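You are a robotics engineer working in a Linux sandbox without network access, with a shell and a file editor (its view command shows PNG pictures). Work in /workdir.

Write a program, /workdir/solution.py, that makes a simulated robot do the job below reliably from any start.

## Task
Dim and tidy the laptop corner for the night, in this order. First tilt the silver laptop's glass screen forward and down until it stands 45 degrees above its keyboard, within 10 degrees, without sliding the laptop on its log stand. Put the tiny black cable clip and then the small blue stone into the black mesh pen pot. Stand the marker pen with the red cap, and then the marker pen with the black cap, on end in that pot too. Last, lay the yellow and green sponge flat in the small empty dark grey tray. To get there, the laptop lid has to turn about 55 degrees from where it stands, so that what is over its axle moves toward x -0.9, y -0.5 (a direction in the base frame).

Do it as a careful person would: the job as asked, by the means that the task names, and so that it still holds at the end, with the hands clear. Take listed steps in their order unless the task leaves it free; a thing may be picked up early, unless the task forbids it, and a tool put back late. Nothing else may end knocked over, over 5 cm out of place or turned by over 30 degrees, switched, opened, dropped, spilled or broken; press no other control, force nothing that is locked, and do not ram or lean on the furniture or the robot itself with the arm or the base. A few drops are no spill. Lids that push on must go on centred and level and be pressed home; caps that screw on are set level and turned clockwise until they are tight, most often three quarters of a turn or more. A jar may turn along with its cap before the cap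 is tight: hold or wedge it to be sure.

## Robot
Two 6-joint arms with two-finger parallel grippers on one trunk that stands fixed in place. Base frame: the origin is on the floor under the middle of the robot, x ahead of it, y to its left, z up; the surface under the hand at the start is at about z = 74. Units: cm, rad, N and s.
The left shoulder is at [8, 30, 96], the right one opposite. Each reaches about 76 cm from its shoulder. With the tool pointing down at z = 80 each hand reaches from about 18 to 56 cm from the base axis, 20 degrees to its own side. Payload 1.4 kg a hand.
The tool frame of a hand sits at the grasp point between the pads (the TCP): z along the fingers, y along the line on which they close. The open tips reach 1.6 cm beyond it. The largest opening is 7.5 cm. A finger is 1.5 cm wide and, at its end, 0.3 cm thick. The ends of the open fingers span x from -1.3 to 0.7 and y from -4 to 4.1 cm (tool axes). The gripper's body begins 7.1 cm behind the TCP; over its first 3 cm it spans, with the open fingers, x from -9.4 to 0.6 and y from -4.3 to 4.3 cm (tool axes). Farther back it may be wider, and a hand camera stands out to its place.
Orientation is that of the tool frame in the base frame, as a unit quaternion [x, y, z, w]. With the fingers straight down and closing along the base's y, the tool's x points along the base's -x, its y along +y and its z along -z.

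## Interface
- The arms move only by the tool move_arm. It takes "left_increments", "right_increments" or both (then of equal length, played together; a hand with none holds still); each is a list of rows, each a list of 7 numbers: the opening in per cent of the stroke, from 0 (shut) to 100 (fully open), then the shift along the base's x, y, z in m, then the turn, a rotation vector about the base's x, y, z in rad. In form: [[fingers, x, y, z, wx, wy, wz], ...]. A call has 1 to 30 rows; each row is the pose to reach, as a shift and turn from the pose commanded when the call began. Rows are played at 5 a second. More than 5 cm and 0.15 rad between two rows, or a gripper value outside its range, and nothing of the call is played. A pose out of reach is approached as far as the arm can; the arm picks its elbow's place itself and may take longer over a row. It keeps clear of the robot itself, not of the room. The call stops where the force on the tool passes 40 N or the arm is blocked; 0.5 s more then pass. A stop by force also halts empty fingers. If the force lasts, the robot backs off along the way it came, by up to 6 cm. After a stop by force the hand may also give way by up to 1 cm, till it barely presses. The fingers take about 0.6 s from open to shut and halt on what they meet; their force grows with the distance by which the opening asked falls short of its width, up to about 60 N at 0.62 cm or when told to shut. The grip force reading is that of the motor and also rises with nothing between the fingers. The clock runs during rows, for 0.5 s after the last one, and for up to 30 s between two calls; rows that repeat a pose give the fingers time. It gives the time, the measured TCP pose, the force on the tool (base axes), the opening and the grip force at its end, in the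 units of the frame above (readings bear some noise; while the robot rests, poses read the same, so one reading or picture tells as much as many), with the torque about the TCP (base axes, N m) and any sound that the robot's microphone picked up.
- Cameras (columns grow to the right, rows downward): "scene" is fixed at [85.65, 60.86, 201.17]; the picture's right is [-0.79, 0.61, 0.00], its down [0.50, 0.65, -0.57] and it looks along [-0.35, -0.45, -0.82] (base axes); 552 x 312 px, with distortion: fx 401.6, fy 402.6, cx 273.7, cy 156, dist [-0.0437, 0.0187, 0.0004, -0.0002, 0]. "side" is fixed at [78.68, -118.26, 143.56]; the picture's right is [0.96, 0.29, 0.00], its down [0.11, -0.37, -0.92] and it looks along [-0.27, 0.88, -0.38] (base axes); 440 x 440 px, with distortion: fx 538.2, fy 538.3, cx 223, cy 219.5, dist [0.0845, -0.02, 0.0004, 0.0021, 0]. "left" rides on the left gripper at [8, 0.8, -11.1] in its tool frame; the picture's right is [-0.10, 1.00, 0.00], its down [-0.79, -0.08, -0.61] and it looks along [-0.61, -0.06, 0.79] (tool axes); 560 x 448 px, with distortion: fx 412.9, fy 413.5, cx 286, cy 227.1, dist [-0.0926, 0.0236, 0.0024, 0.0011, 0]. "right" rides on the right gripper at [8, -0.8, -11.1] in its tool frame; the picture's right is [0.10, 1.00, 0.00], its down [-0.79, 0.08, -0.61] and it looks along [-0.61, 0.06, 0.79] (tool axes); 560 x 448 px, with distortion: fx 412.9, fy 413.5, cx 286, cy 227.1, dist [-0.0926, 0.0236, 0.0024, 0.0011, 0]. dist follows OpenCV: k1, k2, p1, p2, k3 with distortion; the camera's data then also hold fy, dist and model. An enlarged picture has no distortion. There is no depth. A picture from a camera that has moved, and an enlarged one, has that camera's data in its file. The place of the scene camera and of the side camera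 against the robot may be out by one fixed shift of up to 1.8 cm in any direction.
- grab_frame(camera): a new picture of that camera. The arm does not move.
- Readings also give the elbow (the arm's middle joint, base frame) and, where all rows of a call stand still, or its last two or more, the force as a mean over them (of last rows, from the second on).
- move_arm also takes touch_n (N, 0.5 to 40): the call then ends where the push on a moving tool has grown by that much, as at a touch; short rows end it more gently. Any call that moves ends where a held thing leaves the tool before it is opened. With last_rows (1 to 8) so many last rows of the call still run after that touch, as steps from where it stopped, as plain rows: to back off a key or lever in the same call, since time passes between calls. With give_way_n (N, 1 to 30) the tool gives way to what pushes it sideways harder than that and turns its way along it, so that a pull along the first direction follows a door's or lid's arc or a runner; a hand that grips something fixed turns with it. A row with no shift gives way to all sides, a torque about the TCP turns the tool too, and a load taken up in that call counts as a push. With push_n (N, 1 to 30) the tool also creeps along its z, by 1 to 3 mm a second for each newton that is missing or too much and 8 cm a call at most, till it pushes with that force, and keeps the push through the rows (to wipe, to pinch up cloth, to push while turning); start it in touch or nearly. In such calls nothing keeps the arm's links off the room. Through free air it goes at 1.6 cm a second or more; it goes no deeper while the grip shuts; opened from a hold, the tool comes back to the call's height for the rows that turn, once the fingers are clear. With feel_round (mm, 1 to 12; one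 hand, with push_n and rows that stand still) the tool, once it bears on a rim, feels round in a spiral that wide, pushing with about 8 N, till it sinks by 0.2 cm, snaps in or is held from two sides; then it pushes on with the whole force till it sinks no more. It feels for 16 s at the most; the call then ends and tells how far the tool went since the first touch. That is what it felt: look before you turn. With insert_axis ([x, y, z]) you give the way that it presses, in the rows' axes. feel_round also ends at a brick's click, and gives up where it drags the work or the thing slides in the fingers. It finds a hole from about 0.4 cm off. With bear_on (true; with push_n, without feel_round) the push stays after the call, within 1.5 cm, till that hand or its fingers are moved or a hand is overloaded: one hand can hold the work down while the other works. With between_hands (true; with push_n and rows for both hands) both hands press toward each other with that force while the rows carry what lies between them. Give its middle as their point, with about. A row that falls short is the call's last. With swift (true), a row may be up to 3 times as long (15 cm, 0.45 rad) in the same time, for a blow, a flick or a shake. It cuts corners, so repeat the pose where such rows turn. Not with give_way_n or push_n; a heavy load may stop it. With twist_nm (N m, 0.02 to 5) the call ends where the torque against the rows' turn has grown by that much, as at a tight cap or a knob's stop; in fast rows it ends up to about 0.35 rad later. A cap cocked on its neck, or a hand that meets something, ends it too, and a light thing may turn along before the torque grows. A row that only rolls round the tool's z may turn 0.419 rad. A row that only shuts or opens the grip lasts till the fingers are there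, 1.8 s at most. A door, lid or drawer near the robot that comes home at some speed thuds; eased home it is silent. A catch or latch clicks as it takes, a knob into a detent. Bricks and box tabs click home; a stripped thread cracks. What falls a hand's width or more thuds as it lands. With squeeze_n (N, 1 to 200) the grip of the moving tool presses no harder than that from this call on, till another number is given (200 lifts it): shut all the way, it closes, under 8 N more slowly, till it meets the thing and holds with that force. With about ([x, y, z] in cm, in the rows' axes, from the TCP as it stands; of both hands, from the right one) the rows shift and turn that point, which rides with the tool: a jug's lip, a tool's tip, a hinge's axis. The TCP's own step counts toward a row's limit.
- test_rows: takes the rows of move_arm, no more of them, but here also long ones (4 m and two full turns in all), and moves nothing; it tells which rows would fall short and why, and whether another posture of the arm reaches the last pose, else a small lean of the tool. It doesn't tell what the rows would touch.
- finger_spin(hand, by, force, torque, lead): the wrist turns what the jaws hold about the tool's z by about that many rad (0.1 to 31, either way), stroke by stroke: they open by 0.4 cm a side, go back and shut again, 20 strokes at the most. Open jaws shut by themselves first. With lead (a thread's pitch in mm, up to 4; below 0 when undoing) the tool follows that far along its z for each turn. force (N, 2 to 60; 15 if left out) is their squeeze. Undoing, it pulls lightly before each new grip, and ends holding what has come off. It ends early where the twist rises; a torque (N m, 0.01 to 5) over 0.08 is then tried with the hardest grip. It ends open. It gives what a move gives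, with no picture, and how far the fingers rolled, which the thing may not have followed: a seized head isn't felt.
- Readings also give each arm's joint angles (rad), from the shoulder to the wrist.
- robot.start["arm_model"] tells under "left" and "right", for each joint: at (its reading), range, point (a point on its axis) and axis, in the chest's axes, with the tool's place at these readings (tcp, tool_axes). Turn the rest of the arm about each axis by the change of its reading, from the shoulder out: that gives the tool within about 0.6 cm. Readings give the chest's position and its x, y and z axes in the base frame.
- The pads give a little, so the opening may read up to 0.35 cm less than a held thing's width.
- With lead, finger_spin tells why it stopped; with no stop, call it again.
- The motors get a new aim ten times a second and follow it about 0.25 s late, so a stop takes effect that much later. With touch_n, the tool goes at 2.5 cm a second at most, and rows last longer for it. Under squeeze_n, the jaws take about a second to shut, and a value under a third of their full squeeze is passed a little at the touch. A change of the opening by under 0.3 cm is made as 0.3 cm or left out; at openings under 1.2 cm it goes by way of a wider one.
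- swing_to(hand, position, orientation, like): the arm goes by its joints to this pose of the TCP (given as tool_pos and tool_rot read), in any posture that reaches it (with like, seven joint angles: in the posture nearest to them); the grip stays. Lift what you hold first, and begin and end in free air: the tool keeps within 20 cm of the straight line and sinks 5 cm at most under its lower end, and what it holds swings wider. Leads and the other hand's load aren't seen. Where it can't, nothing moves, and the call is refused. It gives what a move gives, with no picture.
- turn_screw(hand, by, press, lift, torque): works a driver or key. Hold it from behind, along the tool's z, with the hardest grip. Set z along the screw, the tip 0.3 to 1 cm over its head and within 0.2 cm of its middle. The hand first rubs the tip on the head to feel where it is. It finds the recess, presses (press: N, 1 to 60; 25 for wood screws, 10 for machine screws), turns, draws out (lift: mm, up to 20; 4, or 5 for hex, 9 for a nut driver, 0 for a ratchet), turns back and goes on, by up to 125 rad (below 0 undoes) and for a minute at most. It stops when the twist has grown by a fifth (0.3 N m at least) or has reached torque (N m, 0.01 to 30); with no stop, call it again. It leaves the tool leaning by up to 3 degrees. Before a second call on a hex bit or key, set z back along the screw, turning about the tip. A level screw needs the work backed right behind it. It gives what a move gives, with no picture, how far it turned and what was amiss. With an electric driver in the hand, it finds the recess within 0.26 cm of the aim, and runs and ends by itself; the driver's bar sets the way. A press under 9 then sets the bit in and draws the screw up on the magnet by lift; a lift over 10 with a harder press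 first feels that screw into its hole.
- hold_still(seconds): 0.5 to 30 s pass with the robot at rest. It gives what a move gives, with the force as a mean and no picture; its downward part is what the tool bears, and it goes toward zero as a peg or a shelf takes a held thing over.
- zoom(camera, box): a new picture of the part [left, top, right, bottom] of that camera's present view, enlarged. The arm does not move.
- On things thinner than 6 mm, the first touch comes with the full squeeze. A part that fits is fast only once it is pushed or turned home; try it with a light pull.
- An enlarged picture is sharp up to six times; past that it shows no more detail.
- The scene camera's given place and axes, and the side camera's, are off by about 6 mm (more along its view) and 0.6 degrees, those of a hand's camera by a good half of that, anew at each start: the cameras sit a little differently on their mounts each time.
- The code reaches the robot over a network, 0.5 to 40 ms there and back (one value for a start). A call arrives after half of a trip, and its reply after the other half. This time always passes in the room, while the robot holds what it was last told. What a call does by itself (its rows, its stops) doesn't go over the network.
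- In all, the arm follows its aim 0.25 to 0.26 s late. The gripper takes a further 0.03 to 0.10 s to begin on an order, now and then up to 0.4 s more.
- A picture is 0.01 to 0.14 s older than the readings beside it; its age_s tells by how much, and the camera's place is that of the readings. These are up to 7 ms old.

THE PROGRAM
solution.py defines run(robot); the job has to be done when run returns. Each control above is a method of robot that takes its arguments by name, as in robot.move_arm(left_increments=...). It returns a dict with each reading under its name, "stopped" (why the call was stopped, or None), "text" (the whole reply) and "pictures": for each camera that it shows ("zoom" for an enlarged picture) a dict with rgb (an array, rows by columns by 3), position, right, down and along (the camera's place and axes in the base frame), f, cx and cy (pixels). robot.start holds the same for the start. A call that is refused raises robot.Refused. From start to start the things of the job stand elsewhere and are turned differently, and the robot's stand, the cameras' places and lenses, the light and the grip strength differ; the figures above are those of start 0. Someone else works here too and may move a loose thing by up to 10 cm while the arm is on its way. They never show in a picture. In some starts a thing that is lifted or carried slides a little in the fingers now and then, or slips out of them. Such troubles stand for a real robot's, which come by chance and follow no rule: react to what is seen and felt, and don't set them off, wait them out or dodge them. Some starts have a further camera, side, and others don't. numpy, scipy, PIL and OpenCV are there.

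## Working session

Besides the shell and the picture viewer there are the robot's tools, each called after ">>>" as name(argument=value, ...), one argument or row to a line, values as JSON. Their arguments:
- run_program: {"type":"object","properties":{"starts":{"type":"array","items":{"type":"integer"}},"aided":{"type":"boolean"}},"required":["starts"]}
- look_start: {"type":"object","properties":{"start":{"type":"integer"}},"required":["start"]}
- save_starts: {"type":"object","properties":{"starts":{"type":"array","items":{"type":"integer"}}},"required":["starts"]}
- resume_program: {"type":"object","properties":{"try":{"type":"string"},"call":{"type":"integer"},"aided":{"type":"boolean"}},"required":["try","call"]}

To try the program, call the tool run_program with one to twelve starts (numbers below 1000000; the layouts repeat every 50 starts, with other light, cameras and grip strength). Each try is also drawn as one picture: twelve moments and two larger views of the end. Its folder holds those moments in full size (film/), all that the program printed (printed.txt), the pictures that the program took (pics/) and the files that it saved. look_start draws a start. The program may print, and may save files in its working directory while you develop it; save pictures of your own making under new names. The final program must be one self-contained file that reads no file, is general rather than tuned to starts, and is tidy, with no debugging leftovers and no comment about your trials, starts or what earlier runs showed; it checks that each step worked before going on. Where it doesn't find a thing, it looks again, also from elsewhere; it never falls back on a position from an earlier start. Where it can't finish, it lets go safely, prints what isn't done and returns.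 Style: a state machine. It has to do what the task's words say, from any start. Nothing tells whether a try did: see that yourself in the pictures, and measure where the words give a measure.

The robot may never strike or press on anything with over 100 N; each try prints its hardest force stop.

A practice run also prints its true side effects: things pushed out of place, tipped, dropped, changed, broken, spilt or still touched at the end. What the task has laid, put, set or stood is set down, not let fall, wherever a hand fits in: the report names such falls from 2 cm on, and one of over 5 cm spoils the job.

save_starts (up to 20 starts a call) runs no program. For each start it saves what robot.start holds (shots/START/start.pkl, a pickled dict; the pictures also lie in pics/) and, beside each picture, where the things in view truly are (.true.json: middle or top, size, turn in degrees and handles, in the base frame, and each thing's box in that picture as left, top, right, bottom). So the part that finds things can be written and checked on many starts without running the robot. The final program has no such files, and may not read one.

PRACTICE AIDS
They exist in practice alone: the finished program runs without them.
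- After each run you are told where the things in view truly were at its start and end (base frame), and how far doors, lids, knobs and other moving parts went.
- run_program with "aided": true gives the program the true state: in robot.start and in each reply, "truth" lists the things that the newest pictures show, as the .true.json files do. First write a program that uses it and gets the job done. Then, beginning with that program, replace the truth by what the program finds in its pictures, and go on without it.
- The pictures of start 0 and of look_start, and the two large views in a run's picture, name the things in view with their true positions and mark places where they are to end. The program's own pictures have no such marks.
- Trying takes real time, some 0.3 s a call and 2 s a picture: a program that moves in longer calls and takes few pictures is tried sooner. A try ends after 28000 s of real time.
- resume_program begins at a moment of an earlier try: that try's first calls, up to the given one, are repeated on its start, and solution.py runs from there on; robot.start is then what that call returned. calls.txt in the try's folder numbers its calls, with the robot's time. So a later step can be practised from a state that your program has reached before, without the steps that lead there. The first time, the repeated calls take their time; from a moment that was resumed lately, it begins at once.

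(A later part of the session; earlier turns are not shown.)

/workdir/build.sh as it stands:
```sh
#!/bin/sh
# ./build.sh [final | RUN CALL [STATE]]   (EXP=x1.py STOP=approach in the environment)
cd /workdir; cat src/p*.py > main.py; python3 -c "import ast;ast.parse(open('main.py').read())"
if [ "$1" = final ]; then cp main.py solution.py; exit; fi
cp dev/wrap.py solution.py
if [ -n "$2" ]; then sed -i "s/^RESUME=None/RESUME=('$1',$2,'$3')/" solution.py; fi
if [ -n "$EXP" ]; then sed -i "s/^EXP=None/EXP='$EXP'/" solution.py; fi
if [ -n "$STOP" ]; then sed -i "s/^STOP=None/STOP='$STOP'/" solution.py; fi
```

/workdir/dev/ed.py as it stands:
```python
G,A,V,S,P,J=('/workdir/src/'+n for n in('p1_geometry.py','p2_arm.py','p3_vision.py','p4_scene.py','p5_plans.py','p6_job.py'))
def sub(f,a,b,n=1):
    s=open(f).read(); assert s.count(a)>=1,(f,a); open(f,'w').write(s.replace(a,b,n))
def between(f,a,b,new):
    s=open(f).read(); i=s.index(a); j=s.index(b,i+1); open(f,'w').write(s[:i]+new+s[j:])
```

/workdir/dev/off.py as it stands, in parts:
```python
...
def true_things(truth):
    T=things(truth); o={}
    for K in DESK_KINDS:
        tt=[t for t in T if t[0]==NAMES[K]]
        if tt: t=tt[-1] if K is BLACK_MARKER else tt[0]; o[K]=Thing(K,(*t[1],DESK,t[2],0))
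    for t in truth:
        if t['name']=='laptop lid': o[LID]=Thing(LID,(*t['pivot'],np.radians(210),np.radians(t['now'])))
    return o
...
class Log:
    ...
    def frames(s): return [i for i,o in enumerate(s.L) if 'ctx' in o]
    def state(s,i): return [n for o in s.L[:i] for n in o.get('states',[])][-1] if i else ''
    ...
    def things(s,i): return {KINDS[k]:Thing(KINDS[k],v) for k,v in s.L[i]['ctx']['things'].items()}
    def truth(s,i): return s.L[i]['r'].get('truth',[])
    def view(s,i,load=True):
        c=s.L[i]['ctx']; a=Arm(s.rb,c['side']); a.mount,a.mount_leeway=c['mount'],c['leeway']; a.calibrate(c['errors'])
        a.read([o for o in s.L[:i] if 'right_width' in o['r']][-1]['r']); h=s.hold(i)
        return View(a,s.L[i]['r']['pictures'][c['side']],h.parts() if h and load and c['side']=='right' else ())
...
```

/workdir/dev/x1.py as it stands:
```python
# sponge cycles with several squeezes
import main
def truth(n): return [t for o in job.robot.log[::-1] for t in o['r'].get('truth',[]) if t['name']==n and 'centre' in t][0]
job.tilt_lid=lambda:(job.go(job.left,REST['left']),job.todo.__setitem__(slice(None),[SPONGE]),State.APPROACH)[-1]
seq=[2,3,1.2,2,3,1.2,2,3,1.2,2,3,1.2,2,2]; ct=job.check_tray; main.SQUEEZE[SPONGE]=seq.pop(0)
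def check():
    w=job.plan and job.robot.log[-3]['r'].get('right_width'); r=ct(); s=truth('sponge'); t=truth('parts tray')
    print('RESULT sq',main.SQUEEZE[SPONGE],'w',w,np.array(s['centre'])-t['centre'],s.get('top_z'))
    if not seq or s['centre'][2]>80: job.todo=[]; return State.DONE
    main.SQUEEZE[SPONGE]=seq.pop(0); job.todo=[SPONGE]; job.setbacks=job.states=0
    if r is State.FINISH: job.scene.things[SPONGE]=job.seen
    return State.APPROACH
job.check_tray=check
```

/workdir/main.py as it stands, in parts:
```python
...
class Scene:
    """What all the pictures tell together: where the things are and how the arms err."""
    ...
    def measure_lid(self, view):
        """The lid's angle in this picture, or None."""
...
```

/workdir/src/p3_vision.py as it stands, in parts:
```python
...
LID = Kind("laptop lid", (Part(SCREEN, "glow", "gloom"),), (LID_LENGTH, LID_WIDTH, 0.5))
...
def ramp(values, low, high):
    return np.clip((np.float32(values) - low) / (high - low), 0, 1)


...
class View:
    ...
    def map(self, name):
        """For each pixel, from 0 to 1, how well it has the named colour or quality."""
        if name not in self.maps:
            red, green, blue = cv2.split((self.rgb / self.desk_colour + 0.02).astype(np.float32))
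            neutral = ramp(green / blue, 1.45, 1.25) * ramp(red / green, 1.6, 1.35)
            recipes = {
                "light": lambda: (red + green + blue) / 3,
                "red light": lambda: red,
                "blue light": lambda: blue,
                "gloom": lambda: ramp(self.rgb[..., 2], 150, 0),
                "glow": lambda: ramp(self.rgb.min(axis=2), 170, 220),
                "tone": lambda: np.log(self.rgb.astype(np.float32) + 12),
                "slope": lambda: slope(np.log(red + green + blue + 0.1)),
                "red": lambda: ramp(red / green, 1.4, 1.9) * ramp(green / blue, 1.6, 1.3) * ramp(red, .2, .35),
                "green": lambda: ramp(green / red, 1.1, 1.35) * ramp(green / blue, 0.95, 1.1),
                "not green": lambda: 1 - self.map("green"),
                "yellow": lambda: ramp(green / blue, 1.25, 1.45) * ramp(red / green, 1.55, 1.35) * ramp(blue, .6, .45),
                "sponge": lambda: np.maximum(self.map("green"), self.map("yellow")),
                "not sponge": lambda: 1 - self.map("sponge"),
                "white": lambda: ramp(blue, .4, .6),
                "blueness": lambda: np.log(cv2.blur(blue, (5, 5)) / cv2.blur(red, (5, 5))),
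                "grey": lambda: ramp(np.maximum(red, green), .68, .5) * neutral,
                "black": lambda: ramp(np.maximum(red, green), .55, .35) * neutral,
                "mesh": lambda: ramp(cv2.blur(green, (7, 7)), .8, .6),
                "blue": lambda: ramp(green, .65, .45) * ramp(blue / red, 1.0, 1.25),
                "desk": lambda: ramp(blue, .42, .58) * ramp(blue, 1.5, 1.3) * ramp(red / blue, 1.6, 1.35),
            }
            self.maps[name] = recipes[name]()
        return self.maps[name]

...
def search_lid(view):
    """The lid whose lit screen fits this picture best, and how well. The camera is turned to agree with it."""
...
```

View /workdir/view/a.png

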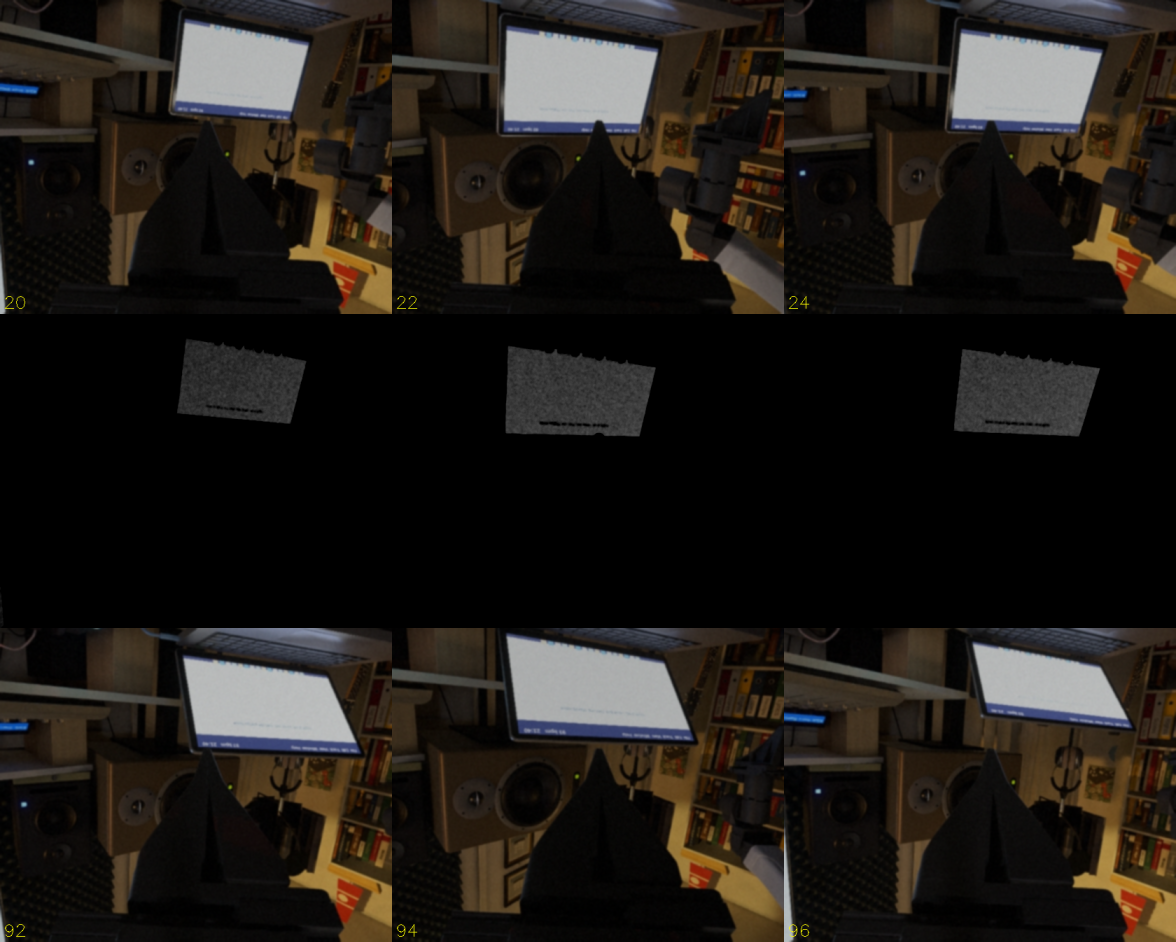

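```bash
cd /workdir && cat > /tmp/e.py <<'E'
from ed import *
sub(V,'''                "gloom": lambda: ramp(self.rgb[..., 2], 150, 0),
                "glow": lambda: ramp(self.rgb.min(axis=2), 170, 220),
''','''                "exposed": lambda: self.rgb / np.float32(max(np.percentile(self.rgb.min(axis=2), 98.5), 90)),
                "gloom": lambda: ramp(self.map("exposed")[..., 2], .6, 0),
                "glow": lambda: ramp(self.map("exposed").min(axis=2), .68, .88),
''')
E
PYTHONPATH=dev python3 /tmp/e.py && ./build.sh && cd dev && cat > t90.py <<'E'
from off import *
import os
for d in sorted(os.listdir('/workdir/runs')):
    if int(d[:3])<32: continue
    try: G=Log(d)
    except Exception as e: continue
    if 'origin' in G.L[0]: continue
    F=[i for i in G.frames() if G.state(i)=='find_lid']; out=[]
    if d.endswith('68'): F=F[:3]
    for i in F:
        v=G.view(i); q,l=search_lid(v); out.append(f'{v.arm.side[0]}{q:.2f}')
    F=[i for i in G.frames() if G.state(i)=='check_lid'][:2]
    for i in F:
        v=G.view(i); S=Scene([v.arm]); S.things=G.things(i); a=S.measure_lid(v)
        T=true_things(G.truth(i)) if G.truth(i) else {}
        out.append(f'{a and np.degrees(a):.1f}/{np.degrees(T[LID].state[4]) if LID in T else 0:.1f}' if a else 'None')
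    print(d,*out)
E
time python3 t90.py
```

```text
032_start11 r0.96 r0.95 l0.98 l0.97 46.4/46.1
032_start14 r0.97 r1.00 l0.93 l0.98 44.0/43.6
032_start17 r0.97 r0.97 l0.98 l0.97 45.2/44.7
032_start21 r0.97 r0.96 l0.61 l0.96 47.9/48.2
032_start28 r0.99 r0.97 l0.98 l0.97 43.0/42.8
032_start6 r0.98 r0.99 l0.87 l0.99 l1.00 46.8/46.3
034_start24 r0.97 r0.98 l0.89 l0.98 45.8/45.4
034_start25 r0.97 r0.96 l0.87 l0.96 47.6/47.5
034_start26 r0.99 r1.00 l0.93 l1.00 44.2/44.0
034_start29 r0.99 r1.00 l0.64 l0.99 46.1/45.7
034_start31 r0.97 r0.95 l1.00 l0.98 48.5/48.3
034_start34 r0.98 r0.98 l0.90 l0.97 45.9/45.8
035_start31 r0.97 r0.95 l0.98 l0.98 48.9/48.8
035_start34 r0.98 r0.98 l0.91 l0.97 43.5/43.4
035_start35 r0.99 r1.00 l0.87 l0.99 42.8/42.6
035_start36 r0.99 r0.99 l0.83 l0.98 47.4/47.1
035_start37 r0.97 r0.96 l0.88 l0.97 46.5/46.2
035_start39 r0.99 r1.00 l0.84 l0.98 43.0/42.5
036_start0 r0.99 r0.99 l0.89 l0.99 44.8/44.7
036_start1 r0.99 r0.99 l0.84 l0.97 44.0/44.0
036_start12 r0.99 r1.00 l0.93 l0.98 r0.99 r1.00 l0.90 l0.98 42.9/42.7
036_start36 r0.99 r0.99 l0.84 l0.98 48.5/48.4
036_start4 r0.98 r0.98 l0.57 l0.97 46.7/46.4
036_start53 r0.97 r1.00 l0.84 l0.99 47.3/46.9
039_start0
040_start52 r0.98 r0.96 l1.00 l0.97 47.0/47.1
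040_start55 r0.98 r0.98 l0.92 l0.98 47.7/47.9
040_start59 r0.97 r0.99 l0.92 l0.97 49.1/48.9
040_start65 r1.00 r1.00 l0.83 l0.99 44.2/44.0
040_start66 r0.98 r0.98 l0.91 l0.97 47.1/46.8
040_start68 r0.98 r0.97 r0.96 49.4/49.1 49.5/49.1
real	1m38.292s
user	1m37.753s
sys	0m1.268s
```

```bash
cd /workdir && cat runs/040_start52/trace.txt | cut -c1-420; cat src/p2_arm.py
```

```text
[0 t0] survey [17 t26] find_lid [26 t59] tilt_lid [32 t59] check_lid The screen stands at 47 degrees.
Done: tilt the laptop's screen to 45 degrees.
[34 t100] approach [34 t100] search [62 t168] approach [66 t178] grasp [71 t190] aim [73 t196] put_in [82 t216] check_pot lying [-1. -1.] [ 1.75 -1.  ] [-0.32  2.19] Done: put the cable clip into the pot.
[86 t223] approach [90 t234] grasp [95 t245] aim [97 t251] put_in [105 t269] check_pot lying [-0.25  1.25] [ 2.   -0.75] [2.46 1.87] Done: put the blue stone into the pot.
[109 t277] approach [113 t286] grasp [118 t297] aim lying [-0.25  1.25] [ 2.   -0.75] [2.65 1.45] [122 t304] offer align 0.79 [-0.06 -0.85  0.  ]
pot 0.77 [-0.06  0.27  0.  ] held 0.74 [ 0.76  0.02  0.21 -0.    0.03]
[125 t311] stand short -0.12 spot [-0.72 -2.7   0.4 ] lean [ 1.07 -1.03  9.4 ] score 5.3
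ends [-0.2  -1.15  0.51  1.25 -2.66 13.78]
[139 t346] check_pot lying [-0.5  1.5] [ 1.75 -1.25] [1.49 1.79] standing red 0.66 [-0.22 -1.25  0.79  2.39 -2.95 13.04]
Done: stand the marker with the red cap in the pot.
[143 t364] approach [147 t376] grasp [155 t392] aim lying [0. 2.] [-0.75  1.75] [2.26 1.58] standing red 0.81 [-0.23 -1.05  0.79  2.13 -2.62 13.11]
[159 t400] offer align 0.77 [ 0.26 -1.12  0.  ]
pot 0.76 [ 0.53 -0.21  0.  ] held 0.71 [-0.42 -0.46  0.08 -0.02  0.02]
[163 t409] stand short 0.81 spot [-2.7  -0.72  0.4 ] lean [0.81 2.43 9.4 ] score -0.5
Setback in STAND: a pose is out of reach
[174 t441] recover [178 t453] aim [178 t453] set_down [185 t481] approach [190 t499] grasp [195 t511] aim lying [0.5  2.25] [-1.75  1.25] [1.97 1.58] standing red 0.79 [-0.24 -1.06  0.79  1.73 -3.03 13.12]
[199 t518] offer align 0.6 [-0.32 -1.55  0.  ]
pot 0.6 [ 0.16 -0.27  0.  ] held 0.88 [-0.16  0.01 -0.11  0.01 -0.01]
[202 t527] stand short 1.81 spot [2.8 0.  0.4] lean [0.07 1.3  9.4 ] score 3.0
[212 t558] aim lying [-0.5  2. ] [-1.   1.5] [2.35 1.53] standing red 0.75 [-0.24 -1.05  0.79  1.74 -2.76 13.16]
[216 t568] offer pot 0.65 [0.43 0.47 0.  ] held 0.83 [0.1  0.06 0.07 0.   0.02]
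[218 t575] stand short -0.01 spot [-2.7  -0.72  0.4 ] lean [-0.05 -0.01  9.4 ] score 3.8
ends [-2.25 -0.52  0.39 -2.31 -0.53 13.83]
[231 t599] check_pot lying [0.75 1.75] [-1.75  1.5 ] [0.34 1.28] standing red 0.39 [-0.23 -0.76  0.79  2.12 -2.72 13.05]
standing bla 0.43 [-2.31 -0.19  0.8  -2.58  0.08 13.43]
[236 t621] search [264 t686] check_pot lying [0.5 2. ] [-1.5  1.5] [0.54 1.48] standing red 0.36 [ 0.07 -1.05  0.79  2.3  -2.76 13.11]
standing bla 0.49 [-2.3  -0.49  0.8  -2.16 -0.22 13.44]
Done: stand the marker with the black cap in the pot.
[268 t698] approach [272 t711] grasp [280 t727] aim [283 t737] lay [288 t748] release laid 0.99 [-0.03 -0.15  0.59  1.54  0.  ] [293 t755] check_tray laid 0.99 [-0.01  0.03  0.21  1.54  0.01] sponge [4.93 3.73] [ 0.35 -0.08 -0.01 -0.    0.  ]
Done: lay the sponge in the tray.
[297 t765] finish 
# ------------------------------------------------------------------------------------- arms

UPPER_ARM, FOREARM, WRIST, ELBOW_BEND = 26.4, 25.22, 7.39, 0.2402
WRIST_TO_TCP = np.array([4.36, 0.0, 16.65])
JOINT_LOW = np.array([-2.5, -1.45, 0.36, -1.49, -1.49, -2.03])
JOINT_HIGH = np.array([2.5, 2.0, 2.95, 1.49, 1.49, 2.03])
STRETCHED = 0.62                     # with the elbow straighter than this, the hand strays by centimetres
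STROKE = 7.5
TOUCH = 18.0                         # N; the joints' friction alone reads nearly as much
TIP = 1.6
# Sections through a finger in tool axes: z, x of its hollow edge, thickness. Its straight edge
# lies at FINGER_EDGE.
FINGER = ((TIP, -0.75, 0.3), (0.5, -1.7, 0.6), (-1.5, -3.4, 1.0), (-3.5, -5.5, 1.6),
          (-4.6, -7.2, 2.0), (-5.4, -9.7, 2.4), (-7.1, -9.7, 2.5))
FINGER_EDGE = 0.7

# How far an arm may be expected to differ from its readings.
JOINT_OFFSET = np.array([0.6, 0.6, 0.6, 2.5, 2.5, 2.5]) * DEG
JOINT_SAG = np.array([0.0, 0.005, 0.008, 0.03, 0.03, 0.0]) * DEG      # per cm of the hand's lever
JOINT_PLAY = 0.15 * DEG
BASE_SHIFT, MOUNT_TURN, MOUNT_SHIFT = 0.5, 0.4 * DEG, 0.4
ARM_ERRORS = 21
JOINT_LAG = np.array([0.2, 0.6, 0.38, 0.32, 0.28, 0.25]) * DEG         # how far friction holds a joint back


@lru_cache(maxsize=None)
def hand_spheres(width, sign):
    """Spheres (x, y, z, radius) in tool axes that fill the fingers, the gripper's body and its camera."""
    heights, edges, thicknesses = np.array(FINGER[::-1]).T
    spheres = []
    for z in (1.35, 0.6, -0.3, -1.3, -2.5, -3.8, -5.0, -6.3):
        edge, radius = np.interp(z, heights, edges), np.interp(z, heights, thicknesses) / 2
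        across = np.linspace(edge + radius, FINGER_EDGE - radius, int((FINGER_EDGE - edge) / 1.8) + 2)
        spheres += [(x, side * (width / 2 + radius), z, radius) for x in across for side in (-1, 1)]
    spheres += [(x, y, -8.6, 1.7) for x in (-8, -5.6, -3.2, -0.8) for y in (-3, 0, 3)]
    spheres += [(-WRIST_TO_TCP[0], 0, z, 3.6) for z in (-12, -15)]
    spheres += [(x, -0.8 * sign, -12.6, 1.2) for x in (0, 2.5, 5)] + [(8.3, -0.8 * sign, -12.9, 2.1)]
    return np.array(spheres)


class Setback(Exception):
    """A step did not go as planned; the state machine decides what to do about it."""


class Cornered(Setback):
    """No clear way leads to a pose."""


class Obstructed(Setback):
    """A move was stopped by a force."""


class Arm:
    """One arm: its kinematics, corrected by the errors found so far, and its moves."""

    def __init__(self, robot, side):
        self.robot, self.side = robot, side
        self.sign = 1 if side == "right" else -1
        self.base = np.array([6.0, -30.0 * self.sign, 96.0])
        self.errors = np.zeros(ARM_ERRORS)
        self.opening = STROKE
        self.lag = np.zeros(6)
        self.read(robot.start)
        self.home = self.joints
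        self.home_place = self.nominal(self.home)[:3, 3]
        picture = robot.start["pictures"][side]
        camera = shift(*picture["position"])
        axes = np.array([picture["right"], picture["down"], picture["along"]]).T
        camera[:3, :3] = Rotation.from_matrix(axes).as_matrix()
        self.mount = invert(self.nominal(self.home)) @ camera
        self.lens = np.array([[picture["f"], 0, picture["cx"]],
                              [0, picture.get("fy", picture["f"]), picture["cy"]], [0, 0, 1]])
        self.picture_size = picture["rgb"].shape[:2]
        self.mount_leeway = MOUNT_SHIFT
        self.base_shift = np.zeros(3)
        self.desk_colour = np.array([140.0, 138.0, 128.0])

    def read(self, reply):
        angles = reply[self.side + "_joint angles"]
        self.joints = np.array([self.sign * angles[0], angles[1], angles[3], angles[4],
                                self.sign * (angles[5] - np.pi / 2), self.sign * angles[6]])
        self.width = reply[self.side + "_width"]
        self.time = reply["time"]

    def links(self, joints):
        """The frames of the six joints by the drawing, from the shoulder out."""
        pan = shift(*self.base) @ turn(z=joints[0])
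        shoulder = pan @ shift(x=2.0) @ turn(y=joints[1])
        elbow = shoulder @ shift(z=UPPER_ARM) @ turn(y=joints[2] - ELBOW_BEND)
        pitch = elbow @ shift(z=FOREARM) @ turn(y=joints[3] + ELBOW_BEND)
        yaw = pitch @ shift(z=WRIST) @ turn(x=joints[4])
        return pan, shoulder, elbow, pitch, yaw, yaw @ turn(z=joints[5])

    def nominal(self, joints):
        """The tool's pose by the drawing, as the robot reads it."""
        return self.links(joints)[-1] @ shift(*WRIST_TO_TCP)

    def slack(self, joints, errors):
        """By how much the joints truly differ from their readings."""
        links = self.links(joints)
        hand = apply(links[-1], (0, 0, 8))
        levers = np.zeros(6)
        for index, axis in ((1, 1), (2, 1), (3, 1), (4, 0)):
            (ax, ay), (dx, dy) = links[index][:2, axis], hand[:2] - links[index][:2, 3]
            levers[index] = ay * dx - ax * dy
        return JOINT_OFFSET * errors[:6] + JOINT_SAG * levers * errors[6:12]

    def drift(self, errors):
        """The shift of the whole arm; its readings are about right in the home pose."""
        home = self.nominal(self.home + self.slack(self.home, errors))[:3, 3]
        return self.home_place - home + BASE_SHIFT * errors[12:15]

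    def calibrate(self, errors):
        self.errors, self.base_shift = errors, self.drift(errors)

    def tool(self, joints=None, play=0.0, errors=None):
        """The tool's true pose at these readings (the present ones if none are given)."""
        joints = self.joints if joints is None else joints
        drift = self.base_shift if errors is None else self.drift(errors)
        slack = self.slack(joints, self.errors if errors is None else errors)
        return shift(*drift) @ self.nominal(joints + slack + JOINT_PLAY * play)

    def camera_mount(self, errors=None):
        """The camera's true pose in tool axes."""
        errors = self.errors if errors is None else errors
        return shift(*self.mount_leeway * errors[18:21]) @ turn(*MOUNT_TURN * errors[15:18]) @ self.mount

    def solve(self, pose):
        """The readings at which the tool truly has this pose, or None if it is out of reach."""
        wrist = apply(pose, -WRIST_TO_TCP) - self.base - self.base_shift
        pan = np.arctan2(wrist[1], wrist[0])
        axes = turn(z=-pan) @ pose
        pitch = np.arctan2(axes[0, 2], axes[2, 2]) % (2 * np.pi)
        out = np.hypot(wrist[0], wrist[1]) - 2.0 - WRIST * np.sin(pitch)
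        high = wrist[2] - WRIST * np.cos(pitch)
        cosine = (out ** 2 + high ** 2 - UPPER_ARM ** 2 - FOREARM ** 2) / (2 * UPPER_ARM * FOREARM)
        if abs(cosine) > 1:
            return None
        bend = np.arccos(cosine)
        lift = np.arctan2(out, high) - np.arctan2(FOREARM * np.sin(bend), UPPER_ARM + FOREARM * cosine)
        joints = np.array([pan, lift, bend + ELBOW_BEND, pitch - lift - bend - ELBOW_BEND,
                           -np.arcsin(np.clip(axes[1, 2], -1, 1)), np.arctan2(axes[1, 0], axes[1, 1])])
        if np.any(joints < JOINT_LOW - 0.15) or np.any(joints > JOINT_HIGH + 0.15):
            return None
        joints = joints - self.slack(joints, self.errors)
        return joints if np.all(joints > JOINT_LOW) and np.all(joints < JOINT_HIGH) else None

    def skin(self, joints, width):
        """Spheres (x, y, z, radius) that fill the hand, from the fingertips back, and the forearm."""
        links = self.links(joints + self.slack(joints, self.errors))
        hand = hand_spheres(round(width, 1), self.sign)
        tool = links[-1] @ shift(*WRIST_TO_TCP)
        elbow, wrist = links[2][:3, 3], links[3][:3, 3]
        forearm = [links[4][:3, 3], *np.linspace(wrist, elbow, 6)]
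        return np.r_[np.c_[apply(tool, hand[:, :3]) + self.base_shift, hand[:, 3]],
                     np.c_[forearm + self.base_shift, np.full(len(forearm), 4.0)]]

    def straight(self, start, end):
        """The joint path of a straight move between two poses, or None if it is out of reach."""
        step = difference(start, end)
        count = int(max(np.linalg.norm(step[:3]) / 2.5, np.linalg.norm(step[3:]) / 0.1)) + 1
        path = [self.solve(moved(start, step * k / count)) for k in range(1, count + 1)]
        return None if any(joints is None for joints in path) else path

    def subdivide(self, start, path, pace):
        """The joint path in steps that move the tool by no more than `pace` each."""
        steps = []
        for end in path:
            probes = [self.nominal(start + t * (end - start)) for t in np.linspace(0, 1, 5)]
            moves = np.array([difference(a, b) for a, b in zip(probes, probes[1:])]) * 4
            count = int(max(np.linalg.norm(moves[:, :3], axis=1).max() / pace,
                            np.linalg.norm(moves[:, 3:], axis=1).max() / 0.1, np.abs(end - start).max() / 0.12)) + 1
            steps += [start + (end - start) * k / count for k in range(1, count + 1)]
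            start = end
        return steps

    def play(self, poses, **options):
        """One call of move_arm through these poses of the drawing."""
        here = self.nominal(self.joints)
        rows = [[100 * self.opening / STROKE, *difference(here, pose) * [.01, .01, .01, 1, 1, 1]]
                for pose in poses]
        reply = self.robot.move_arm(**{self.side + "_increments": np.array(rows).tolist()}, **options)
        self.read(reply)
        if reply["stopped"]:
            raise (Obstructed if "force" in reply["stopped"] else Setback)(reply["stopped"])

    def follow(self, path, pace=3.0, **options):
        """Moves along a joint path, each joint led by as much as it lags. It eases into the end and waits
        there till the arm has come to rest."""
        while path:
            steps = self.subdivide(self.joints, path, pace)
            steps, path = [self.joints] + steps[:26], steps[26:]
            lags = [self.lag]
            for step in np.diff(steps, axis=0):
                lags.append(np.clip(lags[-1] + 6 * step, -JOINT_LAG, JOINT_LAG))
            aims = np.array(steps) + [lags[1], *lags[1:]] - self.lag
            self.lag = lags[-1]
            self.play([self.nominal(aim) for aim in (*aims[:-1], 0.3 * aims[-2] + 0.7 * aims[-1], *[aims[-1]] * 3)], **options)
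            if min(joints[2] for joints in steps) < STRETCHED + 0.05:
                self.read(self.robot.hold_still(seconds=1.5))

    def slide(self, pose, within=None, pace=2.5, **options):
        """Moves the tool straight to a pose and, if asked, corrects it till it is within so many cm."""
        for _ in range(4 if within else 1):
            path = self.straight(self.tool(), pose)
            if path is None:
                raise Setback("a pose is out of reach")
            self.follow(path, pace, **options)
            if within and np.linalg.norm(self.tool()[:3, 3] - pose[:3, 3]) < within:
                return

    def lower(self, pose, within=0.3, pace=1.2):
        """Slides gently to a pose and tells by how much it fell short. Where something is in the way,
        it takes back the strain that the soft joints have built up."""
        strain, short = np.zeros(6), 1.7
        for _ in range(4):
            try:
                self.slide(pose, pace=pace, touch_n=TOUCH)
                strain += difference(self.tool(), pose)
            except Obstructed:
                strain[:] = 0
            before, short = short, np.linalg.norm(self.tool()[:3, 3] - pose[:3, 3])
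            if short < within or short > max(0.6, before - 0.2):
                break
        if short > max(within, 0.6):
            self.slide(moved(self.tool(), -0.7 * strain))
        return short

    def descend(self, poses, within=0.2):
        """Lowers through these poses, each of which corrects the error at the one before, and tells by how
        much it fell short of the last."""
        if all(self.lower(pose, within=0.9, pace=1.6) < 0.9 for pose in poses[:-1]):
            return self.lower(poses[-1], within)
        return max(1.0, np.linalg.norm(self.tool()[:3, 3] - poses[-1][:3, 3]))

    def grip(self, opening, **options):
        self.opening = float(np.clip(opening, 0, STROKE))
        self.play([self.nominal(self.joints)] * 4, **options)
```

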